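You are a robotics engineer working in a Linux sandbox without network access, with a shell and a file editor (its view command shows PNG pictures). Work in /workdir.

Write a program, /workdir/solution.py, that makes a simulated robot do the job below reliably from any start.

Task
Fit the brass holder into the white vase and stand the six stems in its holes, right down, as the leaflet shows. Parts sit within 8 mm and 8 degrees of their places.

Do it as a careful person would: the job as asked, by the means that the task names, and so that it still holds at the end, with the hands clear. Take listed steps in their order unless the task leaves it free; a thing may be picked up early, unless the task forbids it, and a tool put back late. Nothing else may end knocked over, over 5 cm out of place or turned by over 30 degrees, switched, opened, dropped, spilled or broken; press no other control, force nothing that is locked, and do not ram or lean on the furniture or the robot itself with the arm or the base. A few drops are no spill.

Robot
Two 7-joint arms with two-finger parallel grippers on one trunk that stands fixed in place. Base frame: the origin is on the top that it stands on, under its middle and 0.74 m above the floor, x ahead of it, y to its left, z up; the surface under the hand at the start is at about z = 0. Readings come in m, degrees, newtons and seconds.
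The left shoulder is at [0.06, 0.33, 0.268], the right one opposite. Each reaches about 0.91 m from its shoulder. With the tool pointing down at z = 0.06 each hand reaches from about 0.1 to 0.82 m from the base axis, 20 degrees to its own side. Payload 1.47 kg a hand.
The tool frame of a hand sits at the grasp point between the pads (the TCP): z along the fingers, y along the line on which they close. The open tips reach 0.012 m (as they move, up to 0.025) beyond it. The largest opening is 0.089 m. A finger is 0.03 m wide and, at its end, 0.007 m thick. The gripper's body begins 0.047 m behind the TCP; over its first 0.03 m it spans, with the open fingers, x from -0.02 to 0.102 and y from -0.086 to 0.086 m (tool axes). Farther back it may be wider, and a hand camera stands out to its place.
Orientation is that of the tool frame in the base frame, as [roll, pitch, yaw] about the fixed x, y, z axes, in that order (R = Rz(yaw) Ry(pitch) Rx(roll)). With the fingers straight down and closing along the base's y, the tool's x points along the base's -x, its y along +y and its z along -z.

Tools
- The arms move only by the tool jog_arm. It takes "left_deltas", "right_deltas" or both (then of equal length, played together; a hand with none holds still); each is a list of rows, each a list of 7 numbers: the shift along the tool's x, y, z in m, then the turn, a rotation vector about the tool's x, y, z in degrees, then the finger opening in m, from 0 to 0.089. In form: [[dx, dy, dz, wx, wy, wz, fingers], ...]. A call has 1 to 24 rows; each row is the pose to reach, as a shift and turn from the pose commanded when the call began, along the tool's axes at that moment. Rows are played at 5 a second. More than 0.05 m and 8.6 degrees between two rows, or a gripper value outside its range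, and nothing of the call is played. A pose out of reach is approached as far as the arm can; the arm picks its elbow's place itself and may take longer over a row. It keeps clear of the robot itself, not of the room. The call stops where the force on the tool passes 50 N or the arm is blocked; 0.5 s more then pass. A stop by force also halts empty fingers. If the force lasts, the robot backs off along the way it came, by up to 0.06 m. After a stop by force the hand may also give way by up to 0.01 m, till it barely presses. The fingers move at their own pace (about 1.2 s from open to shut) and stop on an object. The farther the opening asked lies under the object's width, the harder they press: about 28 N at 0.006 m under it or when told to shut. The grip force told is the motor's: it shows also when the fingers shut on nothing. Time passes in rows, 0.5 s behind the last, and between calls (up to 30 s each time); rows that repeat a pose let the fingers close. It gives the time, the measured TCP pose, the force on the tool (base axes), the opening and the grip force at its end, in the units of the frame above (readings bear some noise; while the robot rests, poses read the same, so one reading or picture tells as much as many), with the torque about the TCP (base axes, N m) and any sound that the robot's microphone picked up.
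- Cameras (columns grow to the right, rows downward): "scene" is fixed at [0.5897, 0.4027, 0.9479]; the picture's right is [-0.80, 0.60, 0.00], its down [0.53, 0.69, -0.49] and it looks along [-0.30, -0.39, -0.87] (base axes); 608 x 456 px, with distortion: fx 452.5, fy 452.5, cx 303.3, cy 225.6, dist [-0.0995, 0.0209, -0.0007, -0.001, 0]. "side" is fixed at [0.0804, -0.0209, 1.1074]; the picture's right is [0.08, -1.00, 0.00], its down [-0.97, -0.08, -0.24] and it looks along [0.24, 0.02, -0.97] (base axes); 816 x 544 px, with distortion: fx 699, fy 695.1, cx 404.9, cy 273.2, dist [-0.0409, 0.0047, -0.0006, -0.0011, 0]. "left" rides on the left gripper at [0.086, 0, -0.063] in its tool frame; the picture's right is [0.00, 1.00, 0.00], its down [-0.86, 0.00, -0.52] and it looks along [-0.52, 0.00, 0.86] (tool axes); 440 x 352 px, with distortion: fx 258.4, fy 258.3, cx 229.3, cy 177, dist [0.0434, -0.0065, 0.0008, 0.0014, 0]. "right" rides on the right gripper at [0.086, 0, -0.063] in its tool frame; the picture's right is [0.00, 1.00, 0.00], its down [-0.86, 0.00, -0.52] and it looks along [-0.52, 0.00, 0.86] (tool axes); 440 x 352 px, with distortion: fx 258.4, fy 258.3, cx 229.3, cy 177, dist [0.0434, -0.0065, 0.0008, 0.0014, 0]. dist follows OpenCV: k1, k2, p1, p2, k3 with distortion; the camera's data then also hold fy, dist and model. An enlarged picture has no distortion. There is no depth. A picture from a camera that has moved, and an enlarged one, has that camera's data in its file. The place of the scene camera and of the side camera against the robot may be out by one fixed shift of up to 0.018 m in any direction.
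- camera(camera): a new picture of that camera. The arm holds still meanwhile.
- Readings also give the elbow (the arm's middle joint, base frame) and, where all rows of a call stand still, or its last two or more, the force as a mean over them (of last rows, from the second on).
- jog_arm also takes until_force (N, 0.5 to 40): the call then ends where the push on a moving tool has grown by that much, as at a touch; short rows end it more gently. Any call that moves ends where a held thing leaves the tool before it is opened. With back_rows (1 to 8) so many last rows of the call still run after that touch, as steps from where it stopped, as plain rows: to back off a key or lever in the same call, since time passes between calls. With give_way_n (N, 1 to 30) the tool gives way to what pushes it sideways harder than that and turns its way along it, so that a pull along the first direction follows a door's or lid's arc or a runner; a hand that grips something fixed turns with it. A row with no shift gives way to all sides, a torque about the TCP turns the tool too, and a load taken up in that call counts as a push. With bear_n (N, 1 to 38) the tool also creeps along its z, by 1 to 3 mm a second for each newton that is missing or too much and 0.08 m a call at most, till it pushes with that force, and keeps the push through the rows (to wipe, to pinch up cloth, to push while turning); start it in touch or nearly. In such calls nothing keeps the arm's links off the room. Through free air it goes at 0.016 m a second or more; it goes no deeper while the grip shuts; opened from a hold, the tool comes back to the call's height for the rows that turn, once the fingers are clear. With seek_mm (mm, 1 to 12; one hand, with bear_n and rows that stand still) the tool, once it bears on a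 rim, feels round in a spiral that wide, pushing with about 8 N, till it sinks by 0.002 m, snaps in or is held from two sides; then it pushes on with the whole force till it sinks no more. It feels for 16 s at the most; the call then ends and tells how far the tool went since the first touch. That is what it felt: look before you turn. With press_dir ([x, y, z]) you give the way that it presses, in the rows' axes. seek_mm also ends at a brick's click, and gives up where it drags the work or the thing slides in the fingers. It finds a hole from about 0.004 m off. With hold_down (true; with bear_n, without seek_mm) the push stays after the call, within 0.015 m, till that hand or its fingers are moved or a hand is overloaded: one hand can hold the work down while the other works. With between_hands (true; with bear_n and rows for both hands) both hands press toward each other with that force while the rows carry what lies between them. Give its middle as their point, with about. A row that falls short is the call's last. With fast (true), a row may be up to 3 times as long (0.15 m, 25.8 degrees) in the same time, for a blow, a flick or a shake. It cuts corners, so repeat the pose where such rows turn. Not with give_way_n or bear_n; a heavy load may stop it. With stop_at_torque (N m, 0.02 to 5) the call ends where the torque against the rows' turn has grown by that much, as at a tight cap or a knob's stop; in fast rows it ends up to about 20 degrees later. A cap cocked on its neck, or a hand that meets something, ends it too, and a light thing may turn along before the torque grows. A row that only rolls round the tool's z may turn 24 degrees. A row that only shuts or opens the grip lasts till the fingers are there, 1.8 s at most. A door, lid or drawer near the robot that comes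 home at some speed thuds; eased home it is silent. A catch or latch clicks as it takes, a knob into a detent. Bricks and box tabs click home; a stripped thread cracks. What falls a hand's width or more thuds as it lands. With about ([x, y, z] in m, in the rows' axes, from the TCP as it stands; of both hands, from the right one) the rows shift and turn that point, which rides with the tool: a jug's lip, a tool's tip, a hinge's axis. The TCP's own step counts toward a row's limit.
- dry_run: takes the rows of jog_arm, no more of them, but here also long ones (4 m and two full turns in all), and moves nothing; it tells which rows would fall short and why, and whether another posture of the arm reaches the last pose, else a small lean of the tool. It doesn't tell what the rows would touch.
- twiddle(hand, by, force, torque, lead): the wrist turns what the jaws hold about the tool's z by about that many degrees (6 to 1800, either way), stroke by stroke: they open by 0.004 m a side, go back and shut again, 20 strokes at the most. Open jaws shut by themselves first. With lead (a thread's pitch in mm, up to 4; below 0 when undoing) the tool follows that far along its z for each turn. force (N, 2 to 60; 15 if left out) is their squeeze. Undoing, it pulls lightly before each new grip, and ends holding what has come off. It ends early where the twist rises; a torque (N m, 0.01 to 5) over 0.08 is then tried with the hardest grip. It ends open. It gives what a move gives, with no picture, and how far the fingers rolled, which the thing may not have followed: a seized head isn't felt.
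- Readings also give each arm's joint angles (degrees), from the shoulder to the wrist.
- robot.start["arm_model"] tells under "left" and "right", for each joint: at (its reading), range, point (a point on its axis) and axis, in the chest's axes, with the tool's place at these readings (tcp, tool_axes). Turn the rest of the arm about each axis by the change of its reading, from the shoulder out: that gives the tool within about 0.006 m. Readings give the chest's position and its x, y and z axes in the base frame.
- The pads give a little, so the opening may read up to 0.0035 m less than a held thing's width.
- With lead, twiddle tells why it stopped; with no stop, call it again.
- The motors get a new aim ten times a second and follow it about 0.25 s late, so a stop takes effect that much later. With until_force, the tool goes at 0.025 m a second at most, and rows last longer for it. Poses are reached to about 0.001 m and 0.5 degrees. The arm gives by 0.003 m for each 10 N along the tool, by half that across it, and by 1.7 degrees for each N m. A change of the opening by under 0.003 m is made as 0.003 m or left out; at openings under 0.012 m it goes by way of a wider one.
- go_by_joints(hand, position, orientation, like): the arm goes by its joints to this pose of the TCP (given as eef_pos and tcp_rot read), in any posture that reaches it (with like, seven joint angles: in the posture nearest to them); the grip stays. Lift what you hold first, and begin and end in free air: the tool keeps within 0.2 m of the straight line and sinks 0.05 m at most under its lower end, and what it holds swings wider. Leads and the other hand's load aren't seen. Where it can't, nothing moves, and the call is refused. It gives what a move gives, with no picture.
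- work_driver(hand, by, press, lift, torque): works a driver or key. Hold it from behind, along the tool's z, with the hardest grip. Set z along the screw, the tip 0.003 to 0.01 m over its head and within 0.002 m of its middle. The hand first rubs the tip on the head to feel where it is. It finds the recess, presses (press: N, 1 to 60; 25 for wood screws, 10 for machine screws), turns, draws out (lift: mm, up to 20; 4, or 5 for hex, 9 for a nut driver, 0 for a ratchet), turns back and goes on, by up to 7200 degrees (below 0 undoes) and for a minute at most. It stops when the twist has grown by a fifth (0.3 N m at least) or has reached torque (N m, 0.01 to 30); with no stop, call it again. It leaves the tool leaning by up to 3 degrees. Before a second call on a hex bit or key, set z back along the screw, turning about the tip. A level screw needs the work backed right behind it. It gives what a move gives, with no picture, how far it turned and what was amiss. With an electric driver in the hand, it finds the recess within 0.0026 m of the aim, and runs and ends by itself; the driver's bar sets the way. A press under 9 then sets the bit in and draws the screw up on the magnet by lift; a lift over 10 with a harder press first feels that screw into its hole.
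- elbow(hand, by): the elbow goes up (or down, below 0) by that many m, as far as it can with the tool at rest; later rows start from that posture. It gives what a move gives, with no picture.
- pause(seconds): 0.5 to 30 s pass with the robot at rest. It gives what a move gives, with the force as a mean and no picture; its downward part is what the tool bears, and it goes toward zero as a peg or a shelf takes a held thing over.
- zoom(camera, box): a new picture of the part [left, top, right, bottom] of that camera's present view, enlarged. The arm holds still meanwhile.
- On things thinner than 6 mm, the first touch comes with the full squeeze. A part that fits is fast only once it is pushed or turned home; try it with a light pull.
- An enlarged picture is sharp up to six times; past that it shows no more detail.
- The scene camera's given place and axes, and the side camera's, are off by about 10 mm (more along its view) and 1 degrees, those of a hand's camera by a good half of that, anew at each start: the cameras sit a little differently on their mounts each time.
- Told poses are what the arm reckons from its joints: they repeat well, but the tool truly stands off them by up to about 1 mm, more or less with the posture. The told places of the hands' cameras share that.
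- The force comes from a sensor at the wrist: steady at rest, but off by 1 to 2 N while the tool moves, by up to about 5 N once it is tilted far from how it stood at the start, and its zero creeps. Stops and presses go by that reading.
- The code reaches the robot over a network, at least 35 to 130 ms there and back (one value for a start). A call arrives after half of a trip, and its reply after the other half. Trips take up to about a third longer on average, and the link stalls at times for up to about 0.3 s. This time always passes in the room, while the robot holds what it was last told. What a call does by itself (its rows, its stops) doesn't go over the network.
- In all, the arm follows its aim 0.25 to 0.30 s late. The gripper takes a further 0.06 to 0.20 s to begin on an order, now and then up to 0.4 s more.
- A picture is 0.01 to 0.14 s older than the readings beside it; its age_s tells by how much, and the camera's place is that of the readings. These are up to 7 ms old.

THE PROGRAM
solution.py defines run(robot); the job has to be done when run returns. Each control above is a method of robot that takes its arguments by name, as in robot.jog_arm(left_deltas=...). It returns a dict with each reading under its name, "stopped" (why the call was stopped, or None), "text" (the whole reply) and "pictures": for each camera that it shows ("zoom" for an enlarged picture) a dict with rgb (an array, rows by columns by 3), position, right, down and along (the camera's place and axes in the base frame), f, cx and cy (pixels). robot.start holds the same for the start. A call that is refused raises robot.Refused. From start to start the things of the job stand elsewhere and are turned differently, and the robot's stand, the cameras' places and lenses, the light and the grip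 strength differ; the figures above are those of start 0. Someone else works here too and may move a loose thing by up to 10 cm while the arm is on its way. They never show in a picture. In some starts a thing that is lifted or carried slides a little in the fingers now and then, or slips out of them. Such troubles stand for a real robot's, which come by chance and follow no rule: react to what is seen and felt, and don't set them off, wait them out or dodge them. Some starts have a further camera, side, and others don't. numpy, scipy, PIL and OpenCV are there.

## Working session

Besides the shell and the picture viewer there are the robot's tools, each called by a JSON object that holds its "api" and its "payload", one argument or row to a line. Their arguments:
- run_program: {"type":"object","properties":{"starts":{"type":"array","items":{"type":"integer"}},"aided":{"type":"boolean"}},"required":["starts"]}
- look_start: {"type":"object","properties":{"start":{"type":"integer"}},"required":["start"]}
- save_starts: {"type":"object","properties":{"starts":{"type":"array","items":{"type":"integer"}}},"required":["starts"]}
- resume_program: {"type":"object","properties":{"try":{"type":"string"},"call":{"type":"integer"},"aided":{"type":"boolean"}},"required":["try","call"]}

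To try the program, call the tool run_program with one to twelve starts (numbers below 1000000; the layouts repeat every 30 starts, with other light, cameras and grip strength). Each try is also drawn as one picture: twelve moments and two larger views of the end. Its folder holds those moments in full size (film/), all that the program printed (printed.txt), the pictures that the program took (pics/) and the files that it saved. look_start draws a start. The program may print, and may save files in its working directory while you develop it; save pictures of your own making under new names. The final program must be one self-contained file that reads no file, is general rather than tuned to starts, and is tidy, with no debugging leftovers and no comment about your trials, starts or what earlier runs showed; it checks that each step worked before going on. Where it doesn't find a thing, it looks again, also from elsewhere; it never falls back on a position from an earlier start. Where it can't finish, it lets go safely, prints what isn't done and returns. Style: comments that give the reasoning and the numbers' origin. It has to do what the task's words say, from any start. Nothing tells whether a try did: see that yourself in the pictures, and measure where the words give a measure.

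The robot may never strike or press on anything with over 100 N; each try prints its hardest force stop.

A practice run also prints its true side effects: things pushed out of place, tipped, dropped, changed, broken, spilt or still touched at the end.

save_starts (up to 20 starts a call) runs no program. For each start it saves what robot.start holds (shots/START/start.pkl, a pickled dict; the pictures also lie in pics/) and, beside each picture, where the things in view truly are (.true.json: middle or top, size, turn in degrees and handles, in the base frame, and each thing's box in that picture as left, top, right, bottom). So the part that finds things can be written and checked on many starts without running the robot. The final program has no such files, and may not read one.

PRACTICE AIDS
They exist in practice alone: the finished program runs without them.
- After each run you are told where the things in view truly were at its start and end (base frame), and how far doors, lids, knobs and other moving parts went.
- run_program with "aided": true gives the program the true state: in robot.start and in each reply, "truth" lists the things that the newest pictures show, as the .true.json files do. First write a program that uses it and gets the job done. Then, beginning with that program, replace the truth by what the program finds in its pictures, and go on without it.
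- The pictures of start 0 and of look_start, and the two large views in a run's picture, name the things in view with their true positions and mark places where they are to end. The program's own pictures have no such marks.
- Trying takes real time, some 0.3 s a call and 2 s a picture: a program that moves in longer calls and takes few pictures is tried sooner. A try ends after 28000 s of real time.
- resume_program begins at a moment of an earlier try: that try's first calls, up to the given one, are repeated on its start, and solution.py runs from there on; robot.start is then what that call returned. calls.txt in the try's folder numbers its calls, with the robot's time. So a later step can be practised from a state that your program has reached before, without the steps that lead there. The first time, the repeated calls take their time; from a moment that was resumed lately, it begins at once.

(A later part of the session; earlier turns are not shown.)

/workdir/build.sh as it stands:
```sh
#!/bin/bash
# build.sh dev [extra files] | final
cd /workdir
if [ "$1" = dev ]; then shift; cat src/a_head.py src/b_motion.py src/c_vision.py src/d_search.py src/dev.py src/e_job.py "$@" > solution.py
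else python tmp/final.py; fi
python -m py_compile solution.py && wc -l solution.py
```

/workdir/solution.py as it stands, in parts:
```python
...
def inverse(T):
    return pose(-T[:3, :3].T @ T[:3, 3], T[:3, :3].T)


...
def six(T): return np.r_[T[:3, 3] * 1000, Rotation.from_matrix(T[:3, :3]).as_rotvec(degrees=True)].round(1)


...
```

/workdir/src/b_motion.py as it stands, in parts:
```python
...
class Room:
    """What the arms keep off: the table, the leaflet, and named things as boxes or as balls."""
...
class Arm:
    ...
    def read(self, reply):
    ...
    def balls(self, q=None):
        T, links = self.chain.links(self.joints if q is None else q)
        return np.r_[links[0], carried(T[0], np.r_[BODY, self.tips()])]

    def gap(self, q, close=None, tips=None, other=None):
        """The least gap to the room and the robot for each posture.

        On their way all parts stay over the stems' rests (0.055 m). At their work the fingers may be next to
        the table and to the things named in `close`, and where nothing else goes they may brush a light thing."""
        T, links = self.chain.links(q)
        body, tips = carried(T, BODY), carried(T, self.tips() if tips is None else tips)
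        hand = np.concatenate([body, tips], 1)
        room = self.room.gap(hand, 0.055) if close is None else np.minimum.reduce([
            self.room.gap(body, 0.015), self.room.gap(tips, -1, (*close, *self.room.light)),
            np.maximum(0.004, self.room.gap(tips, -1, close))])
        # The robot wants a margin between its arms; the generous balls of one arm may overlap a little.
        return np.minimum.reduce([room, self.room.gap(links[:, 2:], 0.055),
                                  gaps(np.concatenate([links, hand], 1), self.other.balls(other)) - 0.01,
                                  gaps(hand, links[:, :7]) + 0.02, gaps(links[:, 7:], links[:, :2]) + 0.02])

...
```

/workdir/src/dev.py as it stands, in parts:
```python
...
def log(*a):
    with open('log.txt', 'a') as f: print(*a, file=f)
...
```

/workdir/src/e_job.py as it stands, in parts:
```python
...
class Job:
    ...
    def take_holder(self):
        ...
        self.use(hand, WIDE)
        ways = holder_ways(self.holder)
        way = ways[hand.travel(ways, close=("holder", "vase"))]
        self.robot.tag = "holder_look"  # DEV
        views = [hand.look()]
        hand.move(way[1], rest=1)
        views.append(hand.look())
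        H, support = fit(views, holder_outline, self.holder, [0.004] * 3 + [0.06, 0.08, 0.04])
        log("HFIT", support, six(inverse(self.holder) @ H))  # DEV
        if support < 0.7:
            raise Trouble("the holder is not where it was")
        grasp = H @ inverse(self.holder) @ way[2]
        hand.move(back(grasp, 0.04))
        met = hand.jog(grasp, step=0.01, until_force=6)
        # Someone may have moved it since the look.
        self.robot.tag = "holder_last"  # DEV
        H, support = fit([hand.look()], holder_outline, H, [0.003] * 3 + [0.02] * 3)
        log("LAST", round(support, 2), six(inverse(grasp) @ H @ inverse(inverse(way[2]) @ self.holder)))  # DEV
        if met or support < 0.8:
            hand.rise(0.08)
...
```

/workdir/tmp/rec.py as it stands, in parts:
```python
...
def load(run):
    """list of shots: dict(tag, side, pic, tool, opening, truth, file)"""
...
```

{"api": "run_program", "payload": {
  "starts": [1127,1082,1104,1092,1080,1102,1038,1136,1001,1161,199,195]
}}

```text
start 1127: the program ran to its end; ended at 265 s after 192 calls; force stops 0; side effects: none; picture: runs/041_start1127/film.png
truly, at the start (base frame, m): white vase middle [0.348, -0.081, 0.043], turned -19.0 degrees; brass stem holder middle [0.337, -0.507, 0.032], turned 28.0 degrees; yellow drumstick flower middle [0.286, 0.27, 0.036], turned -73.0 degrees; long eucalyptus sprig middle [0.336, 0.217, 0.036], turned -73.0 degrees; short eucalyptus sprig middle [0.328, 0.131, 0.036], turned -73.0 degrees; yellow drumstick flower middle [0.347, 0.069, 0.036], turned -73.0 degrees; long eucalyptus sprig middle [0.364, -0.311, 0.036], turned -91.0 degrees; short eucalyptus sprig middle [0.33, -0.395, 0.036], turned -91.0 degrees; vase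 parts board middle [0.346, 0.184, 0.02], turned -73.0 degrees; vase fittings board middle [0.363, -0.411, 0.02], turned -91.0 degrees; vase leaflet middle [0.649, -0.093, 0.133], turned -90.0 degrees
truly, at the end (base frame, m): white vase middle [0.349, -0.08, 0.043], turned -19.0 degrees; brass stem holder middle [0.349, -0.08, 0.076], turned -19.0 degrees; yellow drumstick flower middle [0.407, -0.1, 0.156], turned 127.0 degrees; long eucalyptus sprig middle [0.324, -0.069, 0.193], turned 156.0 degrees; short eucalyptus sprig middle [0.441, -0.109, 0.147], turned 175.0 degrees; yellow drumstick flower middle [0.292, -0.06, 0.156], turned 159.0 degrees; long eucalyptus sprig middle [0.376, -0.089, 0.193], turned 176.0 degrees; short eucalyptus sprig middle [0.259, -0.048, 0.147], turned 146.0 degrees; vase fittings board middle [0.363, -0.411, 0.02], turned -91.0 degrees
The holder is in the vase and the six stems stand in it.

start 1082: the program ran to its end; ended at 268 s after 199 calls; force stops 0; side effects: none; picture: runs/041_start1082/film.png
truly, at the start (base frame, m): white vase middle [0.425, -0.173, 0.043], turned 172.0 degrees; brass stem holder middle [0.306, -0.555, 0.031], turned 130.0 degrees; yellow drumstick flower middle [0.288, 0.278, 0.036], turned -80.0 degrees; long eucalyptus sprig middle [0.331, 0.22, 0.036], turned -80.0 degrees; short eucalyptus sprig middle [0.313, 0.135, 0.036], turned -80.0 degrees; yellow drumstick flower middle [0.325, 0.071, 0.036], turned -80.0 degrees; long eucalyptus sprig middle [0.348, -0.314, 0.036], turned -91.0 degrees; short eucalyptus sprig middle [0.313, -0.398, 0.036], turned -91.0 degrees; vase parts board middle [0.337, 0.185, 0.02], turned -80.0 degrees; vase leaflet middle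 [0.645, -0.139, 0.133], turned -90.0 degrees; vase fittings board middle [0.345, -0.414, 0.02], turned -91.0 degrees
truly, at the end (base frame, m): white vase middle [0.424, -0.174, 0.043], turned 172.0 degrees; brass stem holder middle [0.425, -0.174, 0.076], turned 172.0 degrees; yellow drumstick flower middle [0.485, -0.18, 0.156], turned -180.0 degrees; long eucalyptus sprig middle [0.452, -0.177, 0.193], turned 169.0 degrees; short eucalyptus sprig middle [0.33, -0.158, 0.147], turned 169.0 degrees; yellow drumstick flower middle [0.364, -0.163, 0.156], turned -180.0 degrees; long eucalyptus sprig middle [0.397, -0.167, 0.193], turned 160.0 degrees; short eucalyptus sprig middle [0.519, -0.188, 0.147], turned 2.0 degrees; vase fittings board middle [0.345, -0.414, 0.02], turned -91.0 degrees
The holder is in the vase and the six stems stand in it.

start 1104: the program ran to its end; ended at 283 s after 202 calls; force stops 0; side effects: none; picture: runs/041_start1104/film.png
truly, at the start (base frame, m): white vase middle [0.432, -0.155, 0.043], turned -178.0 degrees; brass stem holder middle [0.384, -0.534, 0.032], turned 171.0 degrees; yellow drumstick flower middle [0.337, 0.295, 0.036], turned -96.0 degrees; long eucalyptus sprig middle [0.361, 0.227, 0.036], turned -96.0 degrees; short eucalyptus sprig middle [0.32, 0.151, 0.036], turned -96.0 degrees; yellow drumstick flower middle [0.314, 0.086, 0.036], turned -96.0 degrees; long eucalyptus sprig middle [0.34, -0.379, 0.036], turned -93.0 degrees; short eucalyptus sprig middle [0.303, -0.462, 0.036], turned -93.0 degrees; vase leaflet middle [0.646, -0.145, 0.133], turned -91.0 degrees; vase parts board middle [0.358, 0.192, 0.02], turned -96.0 degrees; vase fittings board middle [0.335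, -0.478, 0.02], turned -93.0 degrees
truly, at the end (base frame, m): white vase middle [0.431, -0.156, 0.043], turned -178.0 degrees; brass stem holder middle [0.432, -0.156, 0.076], turned -178.0 degrees; yellow drumstick flower middle [0.493, -0.152, 0.156], turned 179.0 degrees; long eucalyptus sprig middle [0.46, -0.159, 0.193], turned 147.0 degrees; short eucalyptus sprig middle [0.528, -0.151, 0.147], turned -164.0 degrees; yellow drumstick flower middle [0.371, -0.158, 0.156], turned -175.0 degrees; long eucalyptus sprig middle [0.404, -0.156, 0.193], turned -170.0 degrees; short eucalyptus sprig middle [0.336, -0.16, 0.147], turned -174.0 degrees; vase fittings board middle [0.335, -0.479, 0.02], turned -93.0 degrees
The holder is in the vase and the six stems stand in it.

start 1092: the program ran to its end; ended at 247 s after 187 calls; force stops 0; side effects: none; picture: runs/041_start1092/film.png
truly, at the start (base frame, m): white vase middle [0.432, -0.052, 0.043], turned 154.0 degrees; brass stem holder middle [0.316, -0.478, 0.032], turned -74.0 degrees; yellow drumstick flower middle [0.297, 0.317, 0.036], turned -88.0 degrees; long eucalyptus sprig middle [0.331, 0.253, 0.036], turned -88.0 degrees; short eucalyptus sprig middle [0.302, 0.172, 0.036], turned -88.0 degrees; yellow drumstick flower middle [0.305, 0.107, 0.036], turned -88.0 degrees; long eucalyptus sprig middle [0.355, -0.272, 0.036], turned -108.0 degrees; short eucalyptus sprig middle [0.298, -0.343, 0.036], turned -108.0 degrees; vase parts board middle [0.333, 0.218, 0.02], turned -88.0 degrees; vase leaflet middle [0.645, -0.091, 0.133], turned -89.0 degrees; vase fittings board middle [0.325, -0.367, 0.02], turned -108.0 degrees
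truly, at the end (base frame, m): white vase middle [0.431, -0.052, 0.043], turned 154.0 degrees; brass stem holder middle [0.431, -0.052, 0.076], turned -26.0 degrees; yellow drumstick flower middle [0.486, -0.079, 0.156], turned 155.0 degrees; long eucalyptus sprig middle [0.405, -0.042, 0.193], turned 145.0 degrees; short eucalyptus sprig middle [0.345, -0.01, 0.147], turned 169.0 degrees; yellow drumstick flower middle [0.376, -0.026, 0.156], turned 156.0 degrees; long eucalyptus sprig middle [0.454, -0.068, 0.193], turned 2.0 degrees; short eucalyptus sprig middle [0.518, -0.093, 0.147], turned -38.0 degrees; vase fittings board middle [0.325, -0.367, 0.02], turned -108.0 degrees
The holder is in the vase and the six stems stand in it.

start 1080: the program ran to its end; ended at 276 s after 210 calls; force stops 0; side effects: none; picture: runs/041_start1080/film.png
truly, at the start (base frame, m): white vase middle [0.432, -0.086, 0.043], turned 66.0 degrees; brass stem holder middle [0.31, -0.479, 0.032], turned 71.0 degrees; yellow drumstick flower middle [0.274, 0.37, 0.036], turned -84.0 degrees; long eucalyptus sprig middle [0.313, 0.309, 0.036], turned -84.0 degrees; short eucalyptus sprig middle [0.289, 0.226, 0.036], turned -84.0 degrees; yellow drumstick flower middle [0.297, 0.161, 0.036], turned -84.0 degrees; long eucalyptus sprig middle [0.354, -0.264, 0.036], turned -90.0 degrees; short eucalyptus sprig middle [0.322, -0.349, 0.036], turned -90.0 degrees; vase leaflet middle [0.636, 0.029, 0.133], turned -86.0 degrees; vase parts board middle [0.317, 0.274, 0.02], turned -84.0 degrees; vase fittings board middle [0.355, -0.364, 0.02], turned -90.0 degrees
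truly, at the end (base frame, m): white vase middle [0.432, -0.084, 0.043], turned 66.0 degrees; brass stem holder middle [0.432, -0.084, 0.076], turned 66.0 degrees; yellow drumstick flower middle [0.41, -0.141, 0.156], turned -126.0 degrees; long eucalyptus sprig middle [0.42, -0.109, 0.193], turned -114.0 degrees; short eucalyptus sprig middle [0.472, 0.003, 0.147], turned -166.0 degrees; yellow drumstick flower middle [0.455, -0.028, 0.156], turned -174.0 degrees; long eucalyptus sprig middle [0.441, -0.058, 0.193], turned -117.0 degrees; short eucalyptus sprig middle [0.392, -0.172, 0.147], turned 49.0 degrees; vase fittings board middle [0.355, -0.363, 0.02], turned -90.0 degrees
The holder is in the vase and the six stems stand in it.

start 1102: the program ran to its end; ended at 244 s after 187 calls; force stops 0; side effects: none; picture: runs/041_start1102/film.png
truly, at the start (base frame, m): white vase middle [0.329, -0.124, 0.043], turned 131.0 degrees; brass stem holder middle [0.301, -0.51, 0.032], turned 124.0 degrees; yellow drumstick flower middle [0.306, 0.353, 0.036], turned -103.0 degrees; long eucalyptus sprig middle [0.322, 0.283, 0.036], turned -103.0 degrees; short eucalyptus sprig middle [0.273, 0.212, 0.036], turned -103.0 degrees; yellow drumstick flower middle [0.258, 0.149, 0.036], turned -103.0 degrees; long eucalyptus sprig middle [0.345, -0.304, 0.036], turned -101.0 degrees; short eucalyptus sprig middle [0.297, -0.381, 0.036], turned -101.0 degrees; vase leaflet middle [0.638, -0.107, 0.133], turned -91.0 degrees; vase parts board middle [0.315, 0.248, 0.02], turned -103.0 degrees; vase fittings board middle [0.326, -0.402, 0.02], turned -101.0 degrees
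truly, at the end (base frame, m): white vase middle [0.327, -0.124, 0.043], turned 131.0 degrees; brass stem holder middle [0.328, -0.124, 0.076], turned 131.0 degrees; yellow drumstick flower middle [0.288, -0.078, 0.156], turned 128.0 degrees; long eucalyptus sprig middle [0.309, -0.104, 0.193], turned 129.0 degrees; short eucalyptus sprig middle [0.265, -0.051, 0.147], turned 99.0 degrees; yellow drumstick flower middle [0.368, -0.17, 0.156], turned 128.0 degrees; long eucalyptus sprig middle [0.347, -0.144, 0.193], turned 131.0 degrees; short eucalyptus sprig middle [0.391, -0.196, 0.147], turned -34.0 degrees; vase fittings board middle [0.326, -0.402, 0.02], turned -101.0 degrees
The holder is in the vase and the six stems stand in it.

start 1038: the program ran to its end; ended at 262 s after 206 calls; force stops 0; side effects: none; picture: runs/041_start1038/film.png
truly, at the start (base frame, m): white vase middle [0.339, -0.128, 0.043], turned -115.0 degrees; brass stem holder middle [0.305, -0.54, 0.032], turned 116.0 degrees; yellow drumstick flower middle [0.246, 0.286, 0.036], turned -75.0 degrees; long eucalyptus sprig middle [0.294, 0.231, 0.036], turned -75.0 degrees; short eucalyptus sprig middle [0.282, 0.145, 0.036], turned -75.0 degrees; yellow drumstick flower middle [0.299, 0.082, 0.036], turned -75.0 degrees; long eucalyptus sprig middle [0.334, -0.313, 0.036], turned -80.0 degrees; short eucalyptus sprig middle [0.317, -0.403, 0.036], turned -80.0 degrees; vase leaflet middle [0.643, -0.11, 0.133], turned -90.0 degrees; vase parts board middle [0.303, 0.197, 0.02], turned -75.0 degrees; vase fittings board middle [0.352, -0.412, 0.02], turned -80.0 degrees
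truly, at the end (base frame, m): white vase middle [0.339, -0.127, 0.043], turned -115.0 degrees; brass stem holder middle [0.338, -0.127, 0.076], turned 65.0 degrees; yellow drumstick flower middle [0.364, -0.071, 0.156], turned -118.0 degrees; long eucalyptus sprig middle [0.33, -0.153, 0.193], turned -123.0 degrees; short eucalyptus sprig middle [0.378, -0.04, 0.147], turned -171.0 degrees; yellow drumstick flower middle [0.311, -0.181, 0.156], turned 74.0 degrees; long eucalyptus sprig middle [0.346, -0.1, 0.193], turned -100.0 degrees; short eucalyptus sprig middle [0.295, -0.213, 0.147], turned 51.0 degrees; vase fittings board middle [0.352, -0.412, 0.02], turned -80.0 degrees
The holder is in the vase and the six stems stand in it.

start 1136: the program ran to its end; ended at 268 s after 197 calls; force stops 0; side effects: none; picture: runs/041_start1136/film.png
truly, at the start (base frame, m): white vase middle [0.331, -0.153, 0.043], turned -71.0 degrees; brass stem holder middle [0.374, -0.532, 0.032], turned -32.0 degrees; yellow drumstick flower middle [0.263, 0.308, 0.036], turned -76.0 degrees; long eucalyptus sprig middle [0.311, 0.253, 0.036], turned -76.0 degrees; short eucalyptus sprig middle [0.299, 0.167, 0.036], turned -76.0 degrees; yellow drumstick flower middle [0.316, 0.105, 0.036], turned -76.0 degrees; long eucalyptus sprig middle [0.362, -0.307, 0.036], turned -96.0 degrees; short eucalyptus sprig middle [0.321, -0.388, 0.036], turned -96.0 degrees; vase fittings board middle [0.353, -0.406, 0.02], turned -96.0 degrees; vase parts board middle [0.32, 0.219, 0.02], turned -76.0 degrees; vase leaflet middle [0.643, -0.077, 0.133], turned -88.0 degrees
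truly, at the end (base frame, m): white vase middle [0.332, -0.154, 0.043], turned -71.0 degrees; brass stem holder middle [0.332, -0.154, 0.076], turned 109.0 degrees; yellow drumstick flower middle [0.313, -0.096, 0.156], turned 111.0 degrees; long eucalyptus sprig middle [0.326, -0.127, 0.193], turned 121.0 degrees; short eucalyptus sprig middle [0.303, -0.063, 0.147], turned 104.0 degrees; yellow drumstick flower middle [0.352, -0.212, 0.156], turned 93.0 degrees; long eucalyptus sprig middle [0.341, -0.181, 0.193], turned 114.0 degrees; short eucalyptus sprig middle [0.364, -0.245, 0.147], turned 111.0 degrees; vase fittings board middle [0.353, -0.406, 0.02], turned -96.0 degrees
The holder is in the vase and the six stems stand in it.

start 1001: the program ran to its end; ended at 261 s after 198 calls; force stops 0; side effects: none; picture: runs/041_start1001/film.png
truly, at the start (base frame, m): white vase middle [0.304, -0.024, 0.043], turned -165.0 degrees; brass stem holder middle [0.359, -0.524, 0.032], turned 74.0 degrees; yellow drumstick flower middle [0.294, 0.32, 0.036], turned -81.0 degrees; long eucalyptus sprig middle [0.336, 0.261, 0.036], turned -81.0 degrees; short eucalyptus sprig middle [0.317, 0.177, 0.036], turned -81.0 degrees; yellow drumstick flower middle [0.327, 0.113, 0.036], turned -81.0 degrees; long eucalyptus sprig middle [0.328, -0.286, 0.036], turned -87.0 degrees; short eucalyptus sprig middle [0.301, -0.373, 0.036], turned -87.0 degrees; vase parts board middle [0.342, 0.227, 0.02], turned -81.0 degrees; vase leaflet middle [0.64, -0.051, 0.133], turned -92.0 degrees; vase fittings board middle [0.334, -0.386, 0.02], turned -87.0 degrees
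truly, at the end (base frame, m): white vase middle [0.305, -0.023, 0.043], turned -165.0 degrees; brass stem holder middle [0.305, -0.023, 0.076], turned 15.0 degrees; yellow drumstick flower middle [0.364, -0.006, 0.156], turned 177.0 degrees; long eucalyptus sprig middle [0.331, -0.014, 0.193], turned 153.0 degrees; short eucalyptus sprig middle [0.212, -0.049, 0.147], turned -177.0 degrees; yellow drumstick flower middle [0.246, -0.038, 0.156], turned 24.0 degrees; long eucalyptus sprig middle [0.277, -0.026, 0.193], turned 38.0 degrees; short eucalyptus sprig middle [0.398, 0.002, 0.147], turned -1.0 degrees; vase fittings board middle [0.334, -0.386, 0.02], turned -87.0 degrees
The holder is in the vase and the six stems stand in it.

start 1161: the program ran to its end; ended at 258 s after 201 calls; force stops 0; side effects: none; picture: runs/041_start1161/film.png
truly, at the start (base frame, m): white vase middle [0.393, -0.152, 0.043], turned 44.0 degrees; brass stem holder middle [0.297, -0.491, 0.032], turned 166.0 degrees; yellow drumstick flower middle [0.294, 0.277, 0.036], turned -88.0 degrees; long eucalyptus sprig middle [0.328, 0.214, 0.036], turned -88.0 degrees; short eucalyptus sprig middle [0.299, 0.132, 0.036], turned -88.0 degrees; yellow drumstick flower middle [0.302, 0.067, 0.036], turned -88.0 degrees; long eucalyptus sprig middle [0.342, -0.305, 0.036], turned -83.0 degrees; short eucalyptus sprig middle [0.32, -0.394, 0.036], turned -83.0 degrees; vase parts board middle [0.33, 0.179, 0.02], turned -88.0 degrees; vase leaflet middle [0.642, -0.026, 0.133], turned -89.0 degrees; vase fittings board middle [0.354, -0.404, 0.02], turned -83.0 degrees
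truly, at the end (base frame, m): white vase middle [0.393, -0.15, 0.043], turned 44.0 degrees; brass stem holder middle [0.393, -0.15, 0.076], turned 44.0 degrees; yellow drumstick flower middle [0.349, -0.192, 0.156], turned -138.0 degrees; long eucalyptus sprig middle [0.373, -0.168, 0.193], turned -135.0 degrees; short eucalyptus sprig middle [0.324, -0.217, 0.147], turned 57.0 degrees; yellow drumstick flower middle [0.437, -0.107, 0.156], turned -124.0 degrees; long eucalyptus sprig middle [0.414, -0.131, 0.193], turned -117.0 degrees; short eucalyptus sprig middle [0.464, -0.085, 0.147], turned -149.0 degrees; vase fittings board middle [0.354, -0.405, 0.02], turned -83.0 degrees
The holder is in the vase and the six stems stand in it.

start 199: the program ran to its end; ended at 308 s after 231 calls; force stops 0; side effects: none; picture: runs/041_start199/film.png
truly, at the start (base frame, m): white vase middle [0.318, -0.196, 0.043], turned 167.0 degrees; brass stem holder middle [0.356, -0.606, 0.031], turned 134.0 degrees; yellow drumstick flower middle [0.27, 0.221, 0.036], turned -82.0 degrees; long eucalyptus sprig middle [0.311, 0.161, 0.036], turned -82.0 degrees; short eucalyptus sprig middle [0.289, 0.077, 0.036], turned -82.0 degrees; yellow drumstick flower middle [0.299, 0.013, 0.036], turned -82.0 degrees; long eucalyptus sprig middle [0.363, -0.357, 0.036], turned -99.0 degrees; short eucalyptus sprig middle [0.317, -0.436, 0.036], turned -99.0 degrees; vase fittings board middle [0.347, -0.456, 0.02], turned -99.0 degrees; vase parts board middle [0.316, 0.126, 0.02], turned -82.0 degrees; vase leaflet middle [0.65, -0.16, 0.133], turned -89.0 degrees
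truly, at the end (base frame, m): white vase middle [0.318, -0.196, 0.043], turned 167.0 degrees; brass stem holder middle [0.318, -0.195, 0.076], turned 167.0 degrees; yellow drumstick flower middle [0.377, -0.209, 0.156], turned 123.0 degrees; long eucalyptus sprig middle [0.343, -0.206, 0.193], turned 141.0 degrees; short eucalyptus sprig middle [0.224, -0.173, 0.147], turned -174.0 degrees; yellow drumstick flower middle [0.258, -0.182, 0.156], turned 179.0 degrees; long eucalyptus sprig middle [0.289, -0.194, 0.193], turned 178.0 degrees; short eucalyptus sprig middle [0.41, -0.22, 0.147], turned -179.0 degrees; vase fittings board middle [0.347, -0.456, 0.02], turned -99.0 degrees
Trouble: what the right hand held has slipped out.
The holder is in the vase and the six stems stand in it.

start 195: the program ran to its end; ended at 292 s after 225 calls; force stops 0; side effects: none; picture: runs/041_start195/film.png
truly, at the start (base frame, m): white vase middle [0.371, -0.099, 0.043], turned -82.0 degrees; brass stem holder middle [0.315, -0.475, 0.032], turned -29.0 degrees; yellow drumstick flower middle [0.308, 0.338, 0.036], turned -86.0 degrees; long eucalyptus sprig middle [0.345, 0.276, 0.036], turned -86.0 degrees; short eucalyptus sprig middle [0.318, 0.193, 0.036], turned -86.0 degrees; yellow drumstick flower middle [0.323, 0.129, 0.036], turned -86.0 degrees; long eucalyptus sprig middle [0.343, -0.293, 0.036], turned -103.0 degrees; short eucalyptus sprig middle [0.292, -0.369, 0.036], turned -103.0 degrees; vase parts board middle [0.348, 0.241, 0.02], turned -86.0 degrees; vase leaflet middle [0.614, -0.167, 0.133], turned -90.0 degrees; vase fittings board middle [0.321, -0.391, 0.02], turned -103.0 degrees
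truly, at the end (base frame, m): white vase middle [0.372, -0.1, 0.043], turned -82.0 degrees; brass stem holder middle [0.371, -0.1, 0.076], turned 97.0 degrees; yellow drumstick flower middle [0.364, -0.04, 0.156], turned -80.0 degrees; long eucalyptus sprig middle [0.363, -0.073, 0.193], turned -95.0 degrees; short eucalyptus sprig middle [0.36, -0.005, 0.147], turned 112.0 degrees; yellow drumstick flower middle [0.38, -0.161, 0.156], turned 98.0 degrees; long eucalyptus sprig middle [0.379, -0.127, 0.193], turned 57.0 degrees; short eucalyptus sprig middle [0.385, -0.195, 0.147], turned 118.0 degrees; vase fittings board middle [0.321, -0.391, 0.02], turned -103.0 degrees
Trouble: the holder is not between the fingers.
The holder is in the vase and the six stems stand in it.
```

```bash
cd /workdir && python tmp/sum.py '041_*' | cut -c1-260; grep -E "^(SURVEY|LAST|HFIT|TROUBLE)" runs/041_start195/log.txt | sed 's/array//g' | cut -c1-110; grep -B7 -A1 -E "^TROUBLE" runs/041_start199/log.txt | cut -c1-150;  grep -E "^SURVEY" runs/041_start199/log.txt | sed 's/array//g' | cut -c1-330; grep -h GAINS runs/041_start1127/log.txt runs/041_start199/log.txt
```

```text
041_start1001 surveys 1 | REFUSED ; REFUSED
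041_start1038 surveys 1 | DEPTH 5 [-0.4  0.1 44.3] ; DEPTH 5 [ 0.2 -0.4 44.3]
041_start1080 surveys 1 | REFUSED ; REFUSED ; DEPTH 1 [ 0.5  0.3 35.9]
041_start1082 surveys 1 | 
041_start1092 surveys 1 | REFUSED
041_start1102 surveys 1 | 
041_start1104 surveys 1 | HELD 0.92 [-0.2  0.  -6.1 -0.4  0.5  0. ] ; HELD 0.95 [ 0.1  0.  -5.  -0.2 -0.1 -0. ]
041_start1127 surveys 1 | REFUSED
041_start1136 surveys 1 | REFUSED
041_start1161 surveys 1 | 
041_start195 surveys 2 | TROUBLE the holder is not between the fingers ; DEPTH 2 [-0.4  0.3 35.1] ; DEPTH 2 [ 0.1 -0.1 42.5]
041_start199 surveys 2 | TROUBLE what the right hand held has slipped out ; DEPTH 3 [ 0.1  0.1 34. ] ; DEPTH 4 [-0.1 -0.5 39.1]
HFIT 14 min [ 0.74 -2.6  -2.5  -6.4  -8.5  -4.2  -0.7 ] max [0.98 1.4  1.1  1.5  2.9  2.6  0.4 ] sd [0.08 1.15 0.95 2.26 2.84 2.02 0.25]
LAST 14 min [ 0.19 -1.2  -0.   -0.6  -0.7  -0.5  -0.1 ] max [1.  0.4 0.5 1.1 0.6 0.4 1.3] sd [0.2  0.36 0.16 0.45 0.35 0.27 0.33]
VFIT 12 min [ 0.81 -1.6  -1.8  -0.7  -0.   -0.2  -0.6 ] max [1.  2.1 1.  0.  0.1 0.2 0.1] sd [0.06 1.31 0.9  0.21 0.04 0.13 0.17]
SEAT 12 min [ 0.9  0.6 -0.7 -0.4 -0.2 -0.3] max [1.8 1.7 6.6 0.4 0.3 0.1] sd [0.3  0.31 1.91 0.23 0.15 0.11]
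INSPECT 24 min [ 0.91 -1.   -1.3  -1.6  -0.2  -0.4  -0.5 ] max [ 1.   1.3  1.6 -0.1  0.6  0.4  0.5] sd [0.03 0.69 0.74 0.38 0.19 0.18 0.24]
STANDS- 72 min [0.] max [0.02] sd [0.]
STALK 72 min [0.17] max [0.27] sd [0.03]
STEM 72 min [ 0.17 -1.9  -4.   -9.5  34.1  -0.95] max [ 0.27  2.1   6.    4.5  38.1   0.69] sd [0.03 0.88 1.69 1.82 0.88 0.34]
INHAND 151 min [ 0.09  0.   -0.9   0.   -1.6  -0.1   0.  ] max [0.56 0.1  0.9  0.   0.6  0.   0.  ] sd [0.12 0.01 0.21 0.   0.28 0.01 0.  ]
FOOT 151 min [-0.01  0.79] max [0.01 0.95] sd [0.   0.03]
HOLE 151 min [ 0.78 -2.   -2.   -2.1  -0.3  -0.3  -0.7 ] max [1.  1.5 2.3 0.7 0.3 0.2 0.5] sd [0.04 0.58 0.58 0.43 0.1  0.08 0.18]
DEPTH 72 min [-2.2 -1.1 -3. ] max [0.7 0.9 2.8] sd [0.58 0.41 1.06]
STANDS+ 144 min [0.14] max [0.63] sd [0.09]
SURVEY [ 313.8 -474.    54.9    0.7    1.   151.3] [ 369.8 -100.7   85.     0.     0.    97.7] [('flower', ([2
HFIT 0.9620253164556962 [-2.4  1.  -0.1 -0.9  0.6  0.1]
LAST 0.19 [-1.2  0.2  0.4  0.  -0.5  1.3]
TROUBLE the holder is not between the fingers
SURVEY [ 327.1 -448.    54.9   -0.2   -4.5  149.9] [ 370.1 -100.3   85.     0.     0.    97.6] [('flower', ([2
HFIT 0.9379474940334129 [-2.1 -0.2 -0.5  2.9  0.9 -0.1]
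LAST 0.95 [-0.3  0.  -0.1 -0.1  0.1 -0. ]
right jog t 33.0 [ 0.3546 -0.6141  0.0944] err [-0.4 -0.  -0.7] f [0.2, 0.2, 0.1] m [-0.03, 0.03, 0.01] op 0.0619 None
right jog t 35.2 [ 0.3559 -0.6091  0.0554] err [ 0.2 -0.3 -0. ] f [0.4, 0.2, -0.1] m [-0.02, 0.06, 0.01] op 0.0619 None
LAST 1.0 [-0.5  0.4 -0.1  0.3  0.1 -0. ]
right jog t 37.2 [ 0.3558 -0.6094  0.0554] err [ 0.1 -0.6 -0. ] f [0.3, 0.1, 0.4] m [0.0, 0.04, 0.01] op 0.0521 None
right jog t 38.6 [ 0.3556 -0.6087  0.1552] err [-0.1  0.1 -0.2] f [0.2, 0.3, -1.3] m [-0.04, 0.04, 0.0] op 0.0521 None
HELD 0.99 [-0.1 -0.  -0.2 -0.1 -0.   0. ]
right travel choice 0 cost 1.26 of 86
TROUBLE what the right hand held has slipped out
right swing t 41.5 [-45. -25.   0. 120.   0.  85.  10.] dq [ 1. -0. -1.  0. -0.  0.  0.] None
SURVEY [ 353.4 -607.    52.     4.1   -5.6  134.3] [ 316.3 -197.    85.     0.     0.   167.1] [('long', ([178.7, 144.1,  36. ])), ('long', ([ 228. , -335.2,   36. ])), ('short', ([ 214. , -418.3,   36. ])), ('flower', ([167.2, 205. ,  36. ])), ('flower', ([195.2,  -1. ,  36. ])), ('short', ([187.3,  65. ,  36. ]))]
SURVEY [ 388.9 -522.1   56.1   -3.7   -8.2  146.7] [ 316.5 -197.1   85.     0.     0.   167.1] [('long', ([178.8, 143.1,  36. ])), ('long', ([ 227.8, -340.2,   36. ])), ('short', ([ 209.5, -421.3,   36. ])), ('short', ([186.9,  68.7,  36. ])), ('flower', ([167.2, 205. ,  36. ])), ('flower', ([195.2,  -1.2,  36. ]))]
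GAINS [0.991 1.002 1.007]
GAINS [0.98  1.002 1.019]
GAINS [0.912 1.02  1.09 ]
GAINS [1.011 1.003 0.986]
```

```bash
cd /workdir && python - <<'E'
import glob,re,collections
D=collections.defaultdict(list)
for f in sorted(glob.glob('runs/0[2-4]*/log.txt')):
    r=f.split('/')[1]
    if int(r[:3])<20: continue
    for l in open(f):
        t=l.split()
        if t and t[0] in('HFIT','LAST','VFIT','HOLE','HELD'): D[t[0]].append((round(float(t[1]),2),r[:3]+':'+r.split('start')[1]))
        if t and t[0]=='INSPECT': D[t[0]].append((float(t[2]),r[:3]+':'+r.split('start')[1]))
for k,v in D.items(): print(k,len(v),' '.join(f'{a}@{b}' for a,b in sorted(v)[:16]))
E
```

```text
HFIT 154 0.14@022:302 0.14@022:302 0.14@022:302 0.17@022:302 0.18@022:302 0.18@022:302 0.2@022:302 0.71@026:322 0.74@041:1161 0.77@022:301 0.78@024:302 0.79@041:1102 0.8@024:312 0.8@041:1082 0.81@022:306 0.81@022:309
LAST 147 0.12@022:302 0.15@025:313 0.19@028:170 0.19@041:195 0.23@023:308 0.28@020:141 0.31@024:316 0.34@026:318 0.38@022:304 0.9@024:313 0.9@027:158 0.91@020:140 0.91@041:1161 0.92@024:315 0.92@026:318 0.93@022:307
HELD 433 0.27@025:313 0.9@021:152 0.91@024:301 0.92@021:155 0.92@021:155 0.92@041:1104 0.93@021:152 0.93@024:313 0.93@026:319 0.93@027:166 0.94@027:158 0.94@027:158 0.94@028:177 0.94@028:179 0.94@041:1080 0.95@020:140
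VFIT 96 0.04@020:142 0.22@020:140 0.41@020:141 0.49@020:139 0.51@020:161 0.53@020:143 0.8@028:178 0.81@041:1038 0.82@026:318 0.84@020:142 0.84@025:302 0.84@027:156 0.85@024:313 0.85@024:315 0.85@026:321 0.85@027:157
INSPECT 142 0.88@027:163 0.89@021:144 0.91@021:152 0.91@026:324 0.91@041:1038 0.92@020:140 0.92@021:146 0.92@027:159 0.92@027:167 0.92@028:176 0.92@041:1136 0.92@041:1161 0.93@020:161 0.93@021:145 0.93@021:154 0.93@021:155
HOLE 790 0.78@041:1038 0.81@021:154 0.81@027:159 0.82@020:141 0.82@027:157 0.83@021:148 0.83@027:163 0.83@041:1136 0.84@020:140 0.84@026:324 0.84@028:176 0.84@031:195 0.85@027:165 0.85@028:172 0.85@031:202 0.85@041:1080
```

```bash
cd /workdir && export OMP_NUM_THREADS=1 OPENBLAS_NUM_THREADS=1 && cat > tmp/t60.py <<'E'
import pickle,glob,numpy as np
exec(open('src/a_head.py').read()); exec(open('src/b_motion.py').read()); np.set_printoptions(suppress=True,precision=3,linewidth=200)
class R: pass
rows=[]
for f in sorted(glob.glob('runs/0[2-4]*/record.pkl')):
    if int(f[5:8])<27: continue
    c=pickle.load(open(f,'rb')); r=R(); r.start=c[0]['reply']; room=Room(); L,Rr=Arm(r,'left',room),Arm(r,'right',room); best=(9,)
    for x in c[1:]:
        rep=x['reply']
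        if x['name']!='jog_arm' or 'left_joint angles' not in rep: continue
        L.read(rep); Rr.read(rep); a,b=L.balls(),Rr.balls()
        G=np.linalg.norm(a[:,None,:3]-b[None,:,:3],axis=2)-a[:,None,3]-b[None,:,3]; i,j=np.unravel_index(G.argmin(),G.shape)
        e=(round(float(G.min()),3),int(i),int(j),f[5:-11],'MEET' if 'would meet' in rep['text'] else '')
        if e[4]: print(e, np.sort(G.min(1))[:4], np.argsort(G.min(1))[:4])
        best=min(best,e)
    rows.append(best)
for e in sorted(rows)[:12]: print(e)
E
python tmp/t60.py
```

```text
(0.024, 14, 0, '031_start193', 'MEET') [0.024 0.025 0.025 0.025] [14 12 16 30]
(0.016, 15, 0, '027_start163', '')
(0.024, 14, 0, '031_start193', 'MEET')
(0.028, 8, 0, '041_start1001', '')
(0.048, 30, 0, '027_start160', '')
(0.054, 9, 1, '031_start195', '')
(0.06, 1, 8, '027_start166', '')
(0.062, 10, 0, '028_start179', '')
(0.063, 0, 8, '027_start164', '')
(0.066, 9, 1, '027_start159', '')
(0.073, 1, 8, '041_start1127', '')
(0.074, 1, 8, '027_start167', '')
(0.075, 1, 8, '028_start178', '')
```

```bash
cd /workdir && python - <<'E'
def edit(p,old,new):
    s=open(p).read(); assert s.count(old)==1,old; open(p,'w').write(s.replace(old,new))
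edit('src/b_motion.py',"self.other.balls(other)) - 0.01,","self.other.balls(other)) - 0.025,")
edit('src/e_job.py','''        log("HFIT", support, six(inverse(self.holder) @ H))  # DEV
        if support < 0.7:
''','''        log("HFIT", support, six(inverse(self.holder) @ H))  # DEV
        # Brass on wood has faint edges from up here; the look from the grasp is the strict one.
        if support < 0.6:
''')
E
cp -r src src_bak5; ./build.sh final; awk 'length>128{print FNR": "length}' solution.py; diff tmp/final_v1.py solution.py | grep -c '^[<>]'
```

```text
1512 solution.py
61
```

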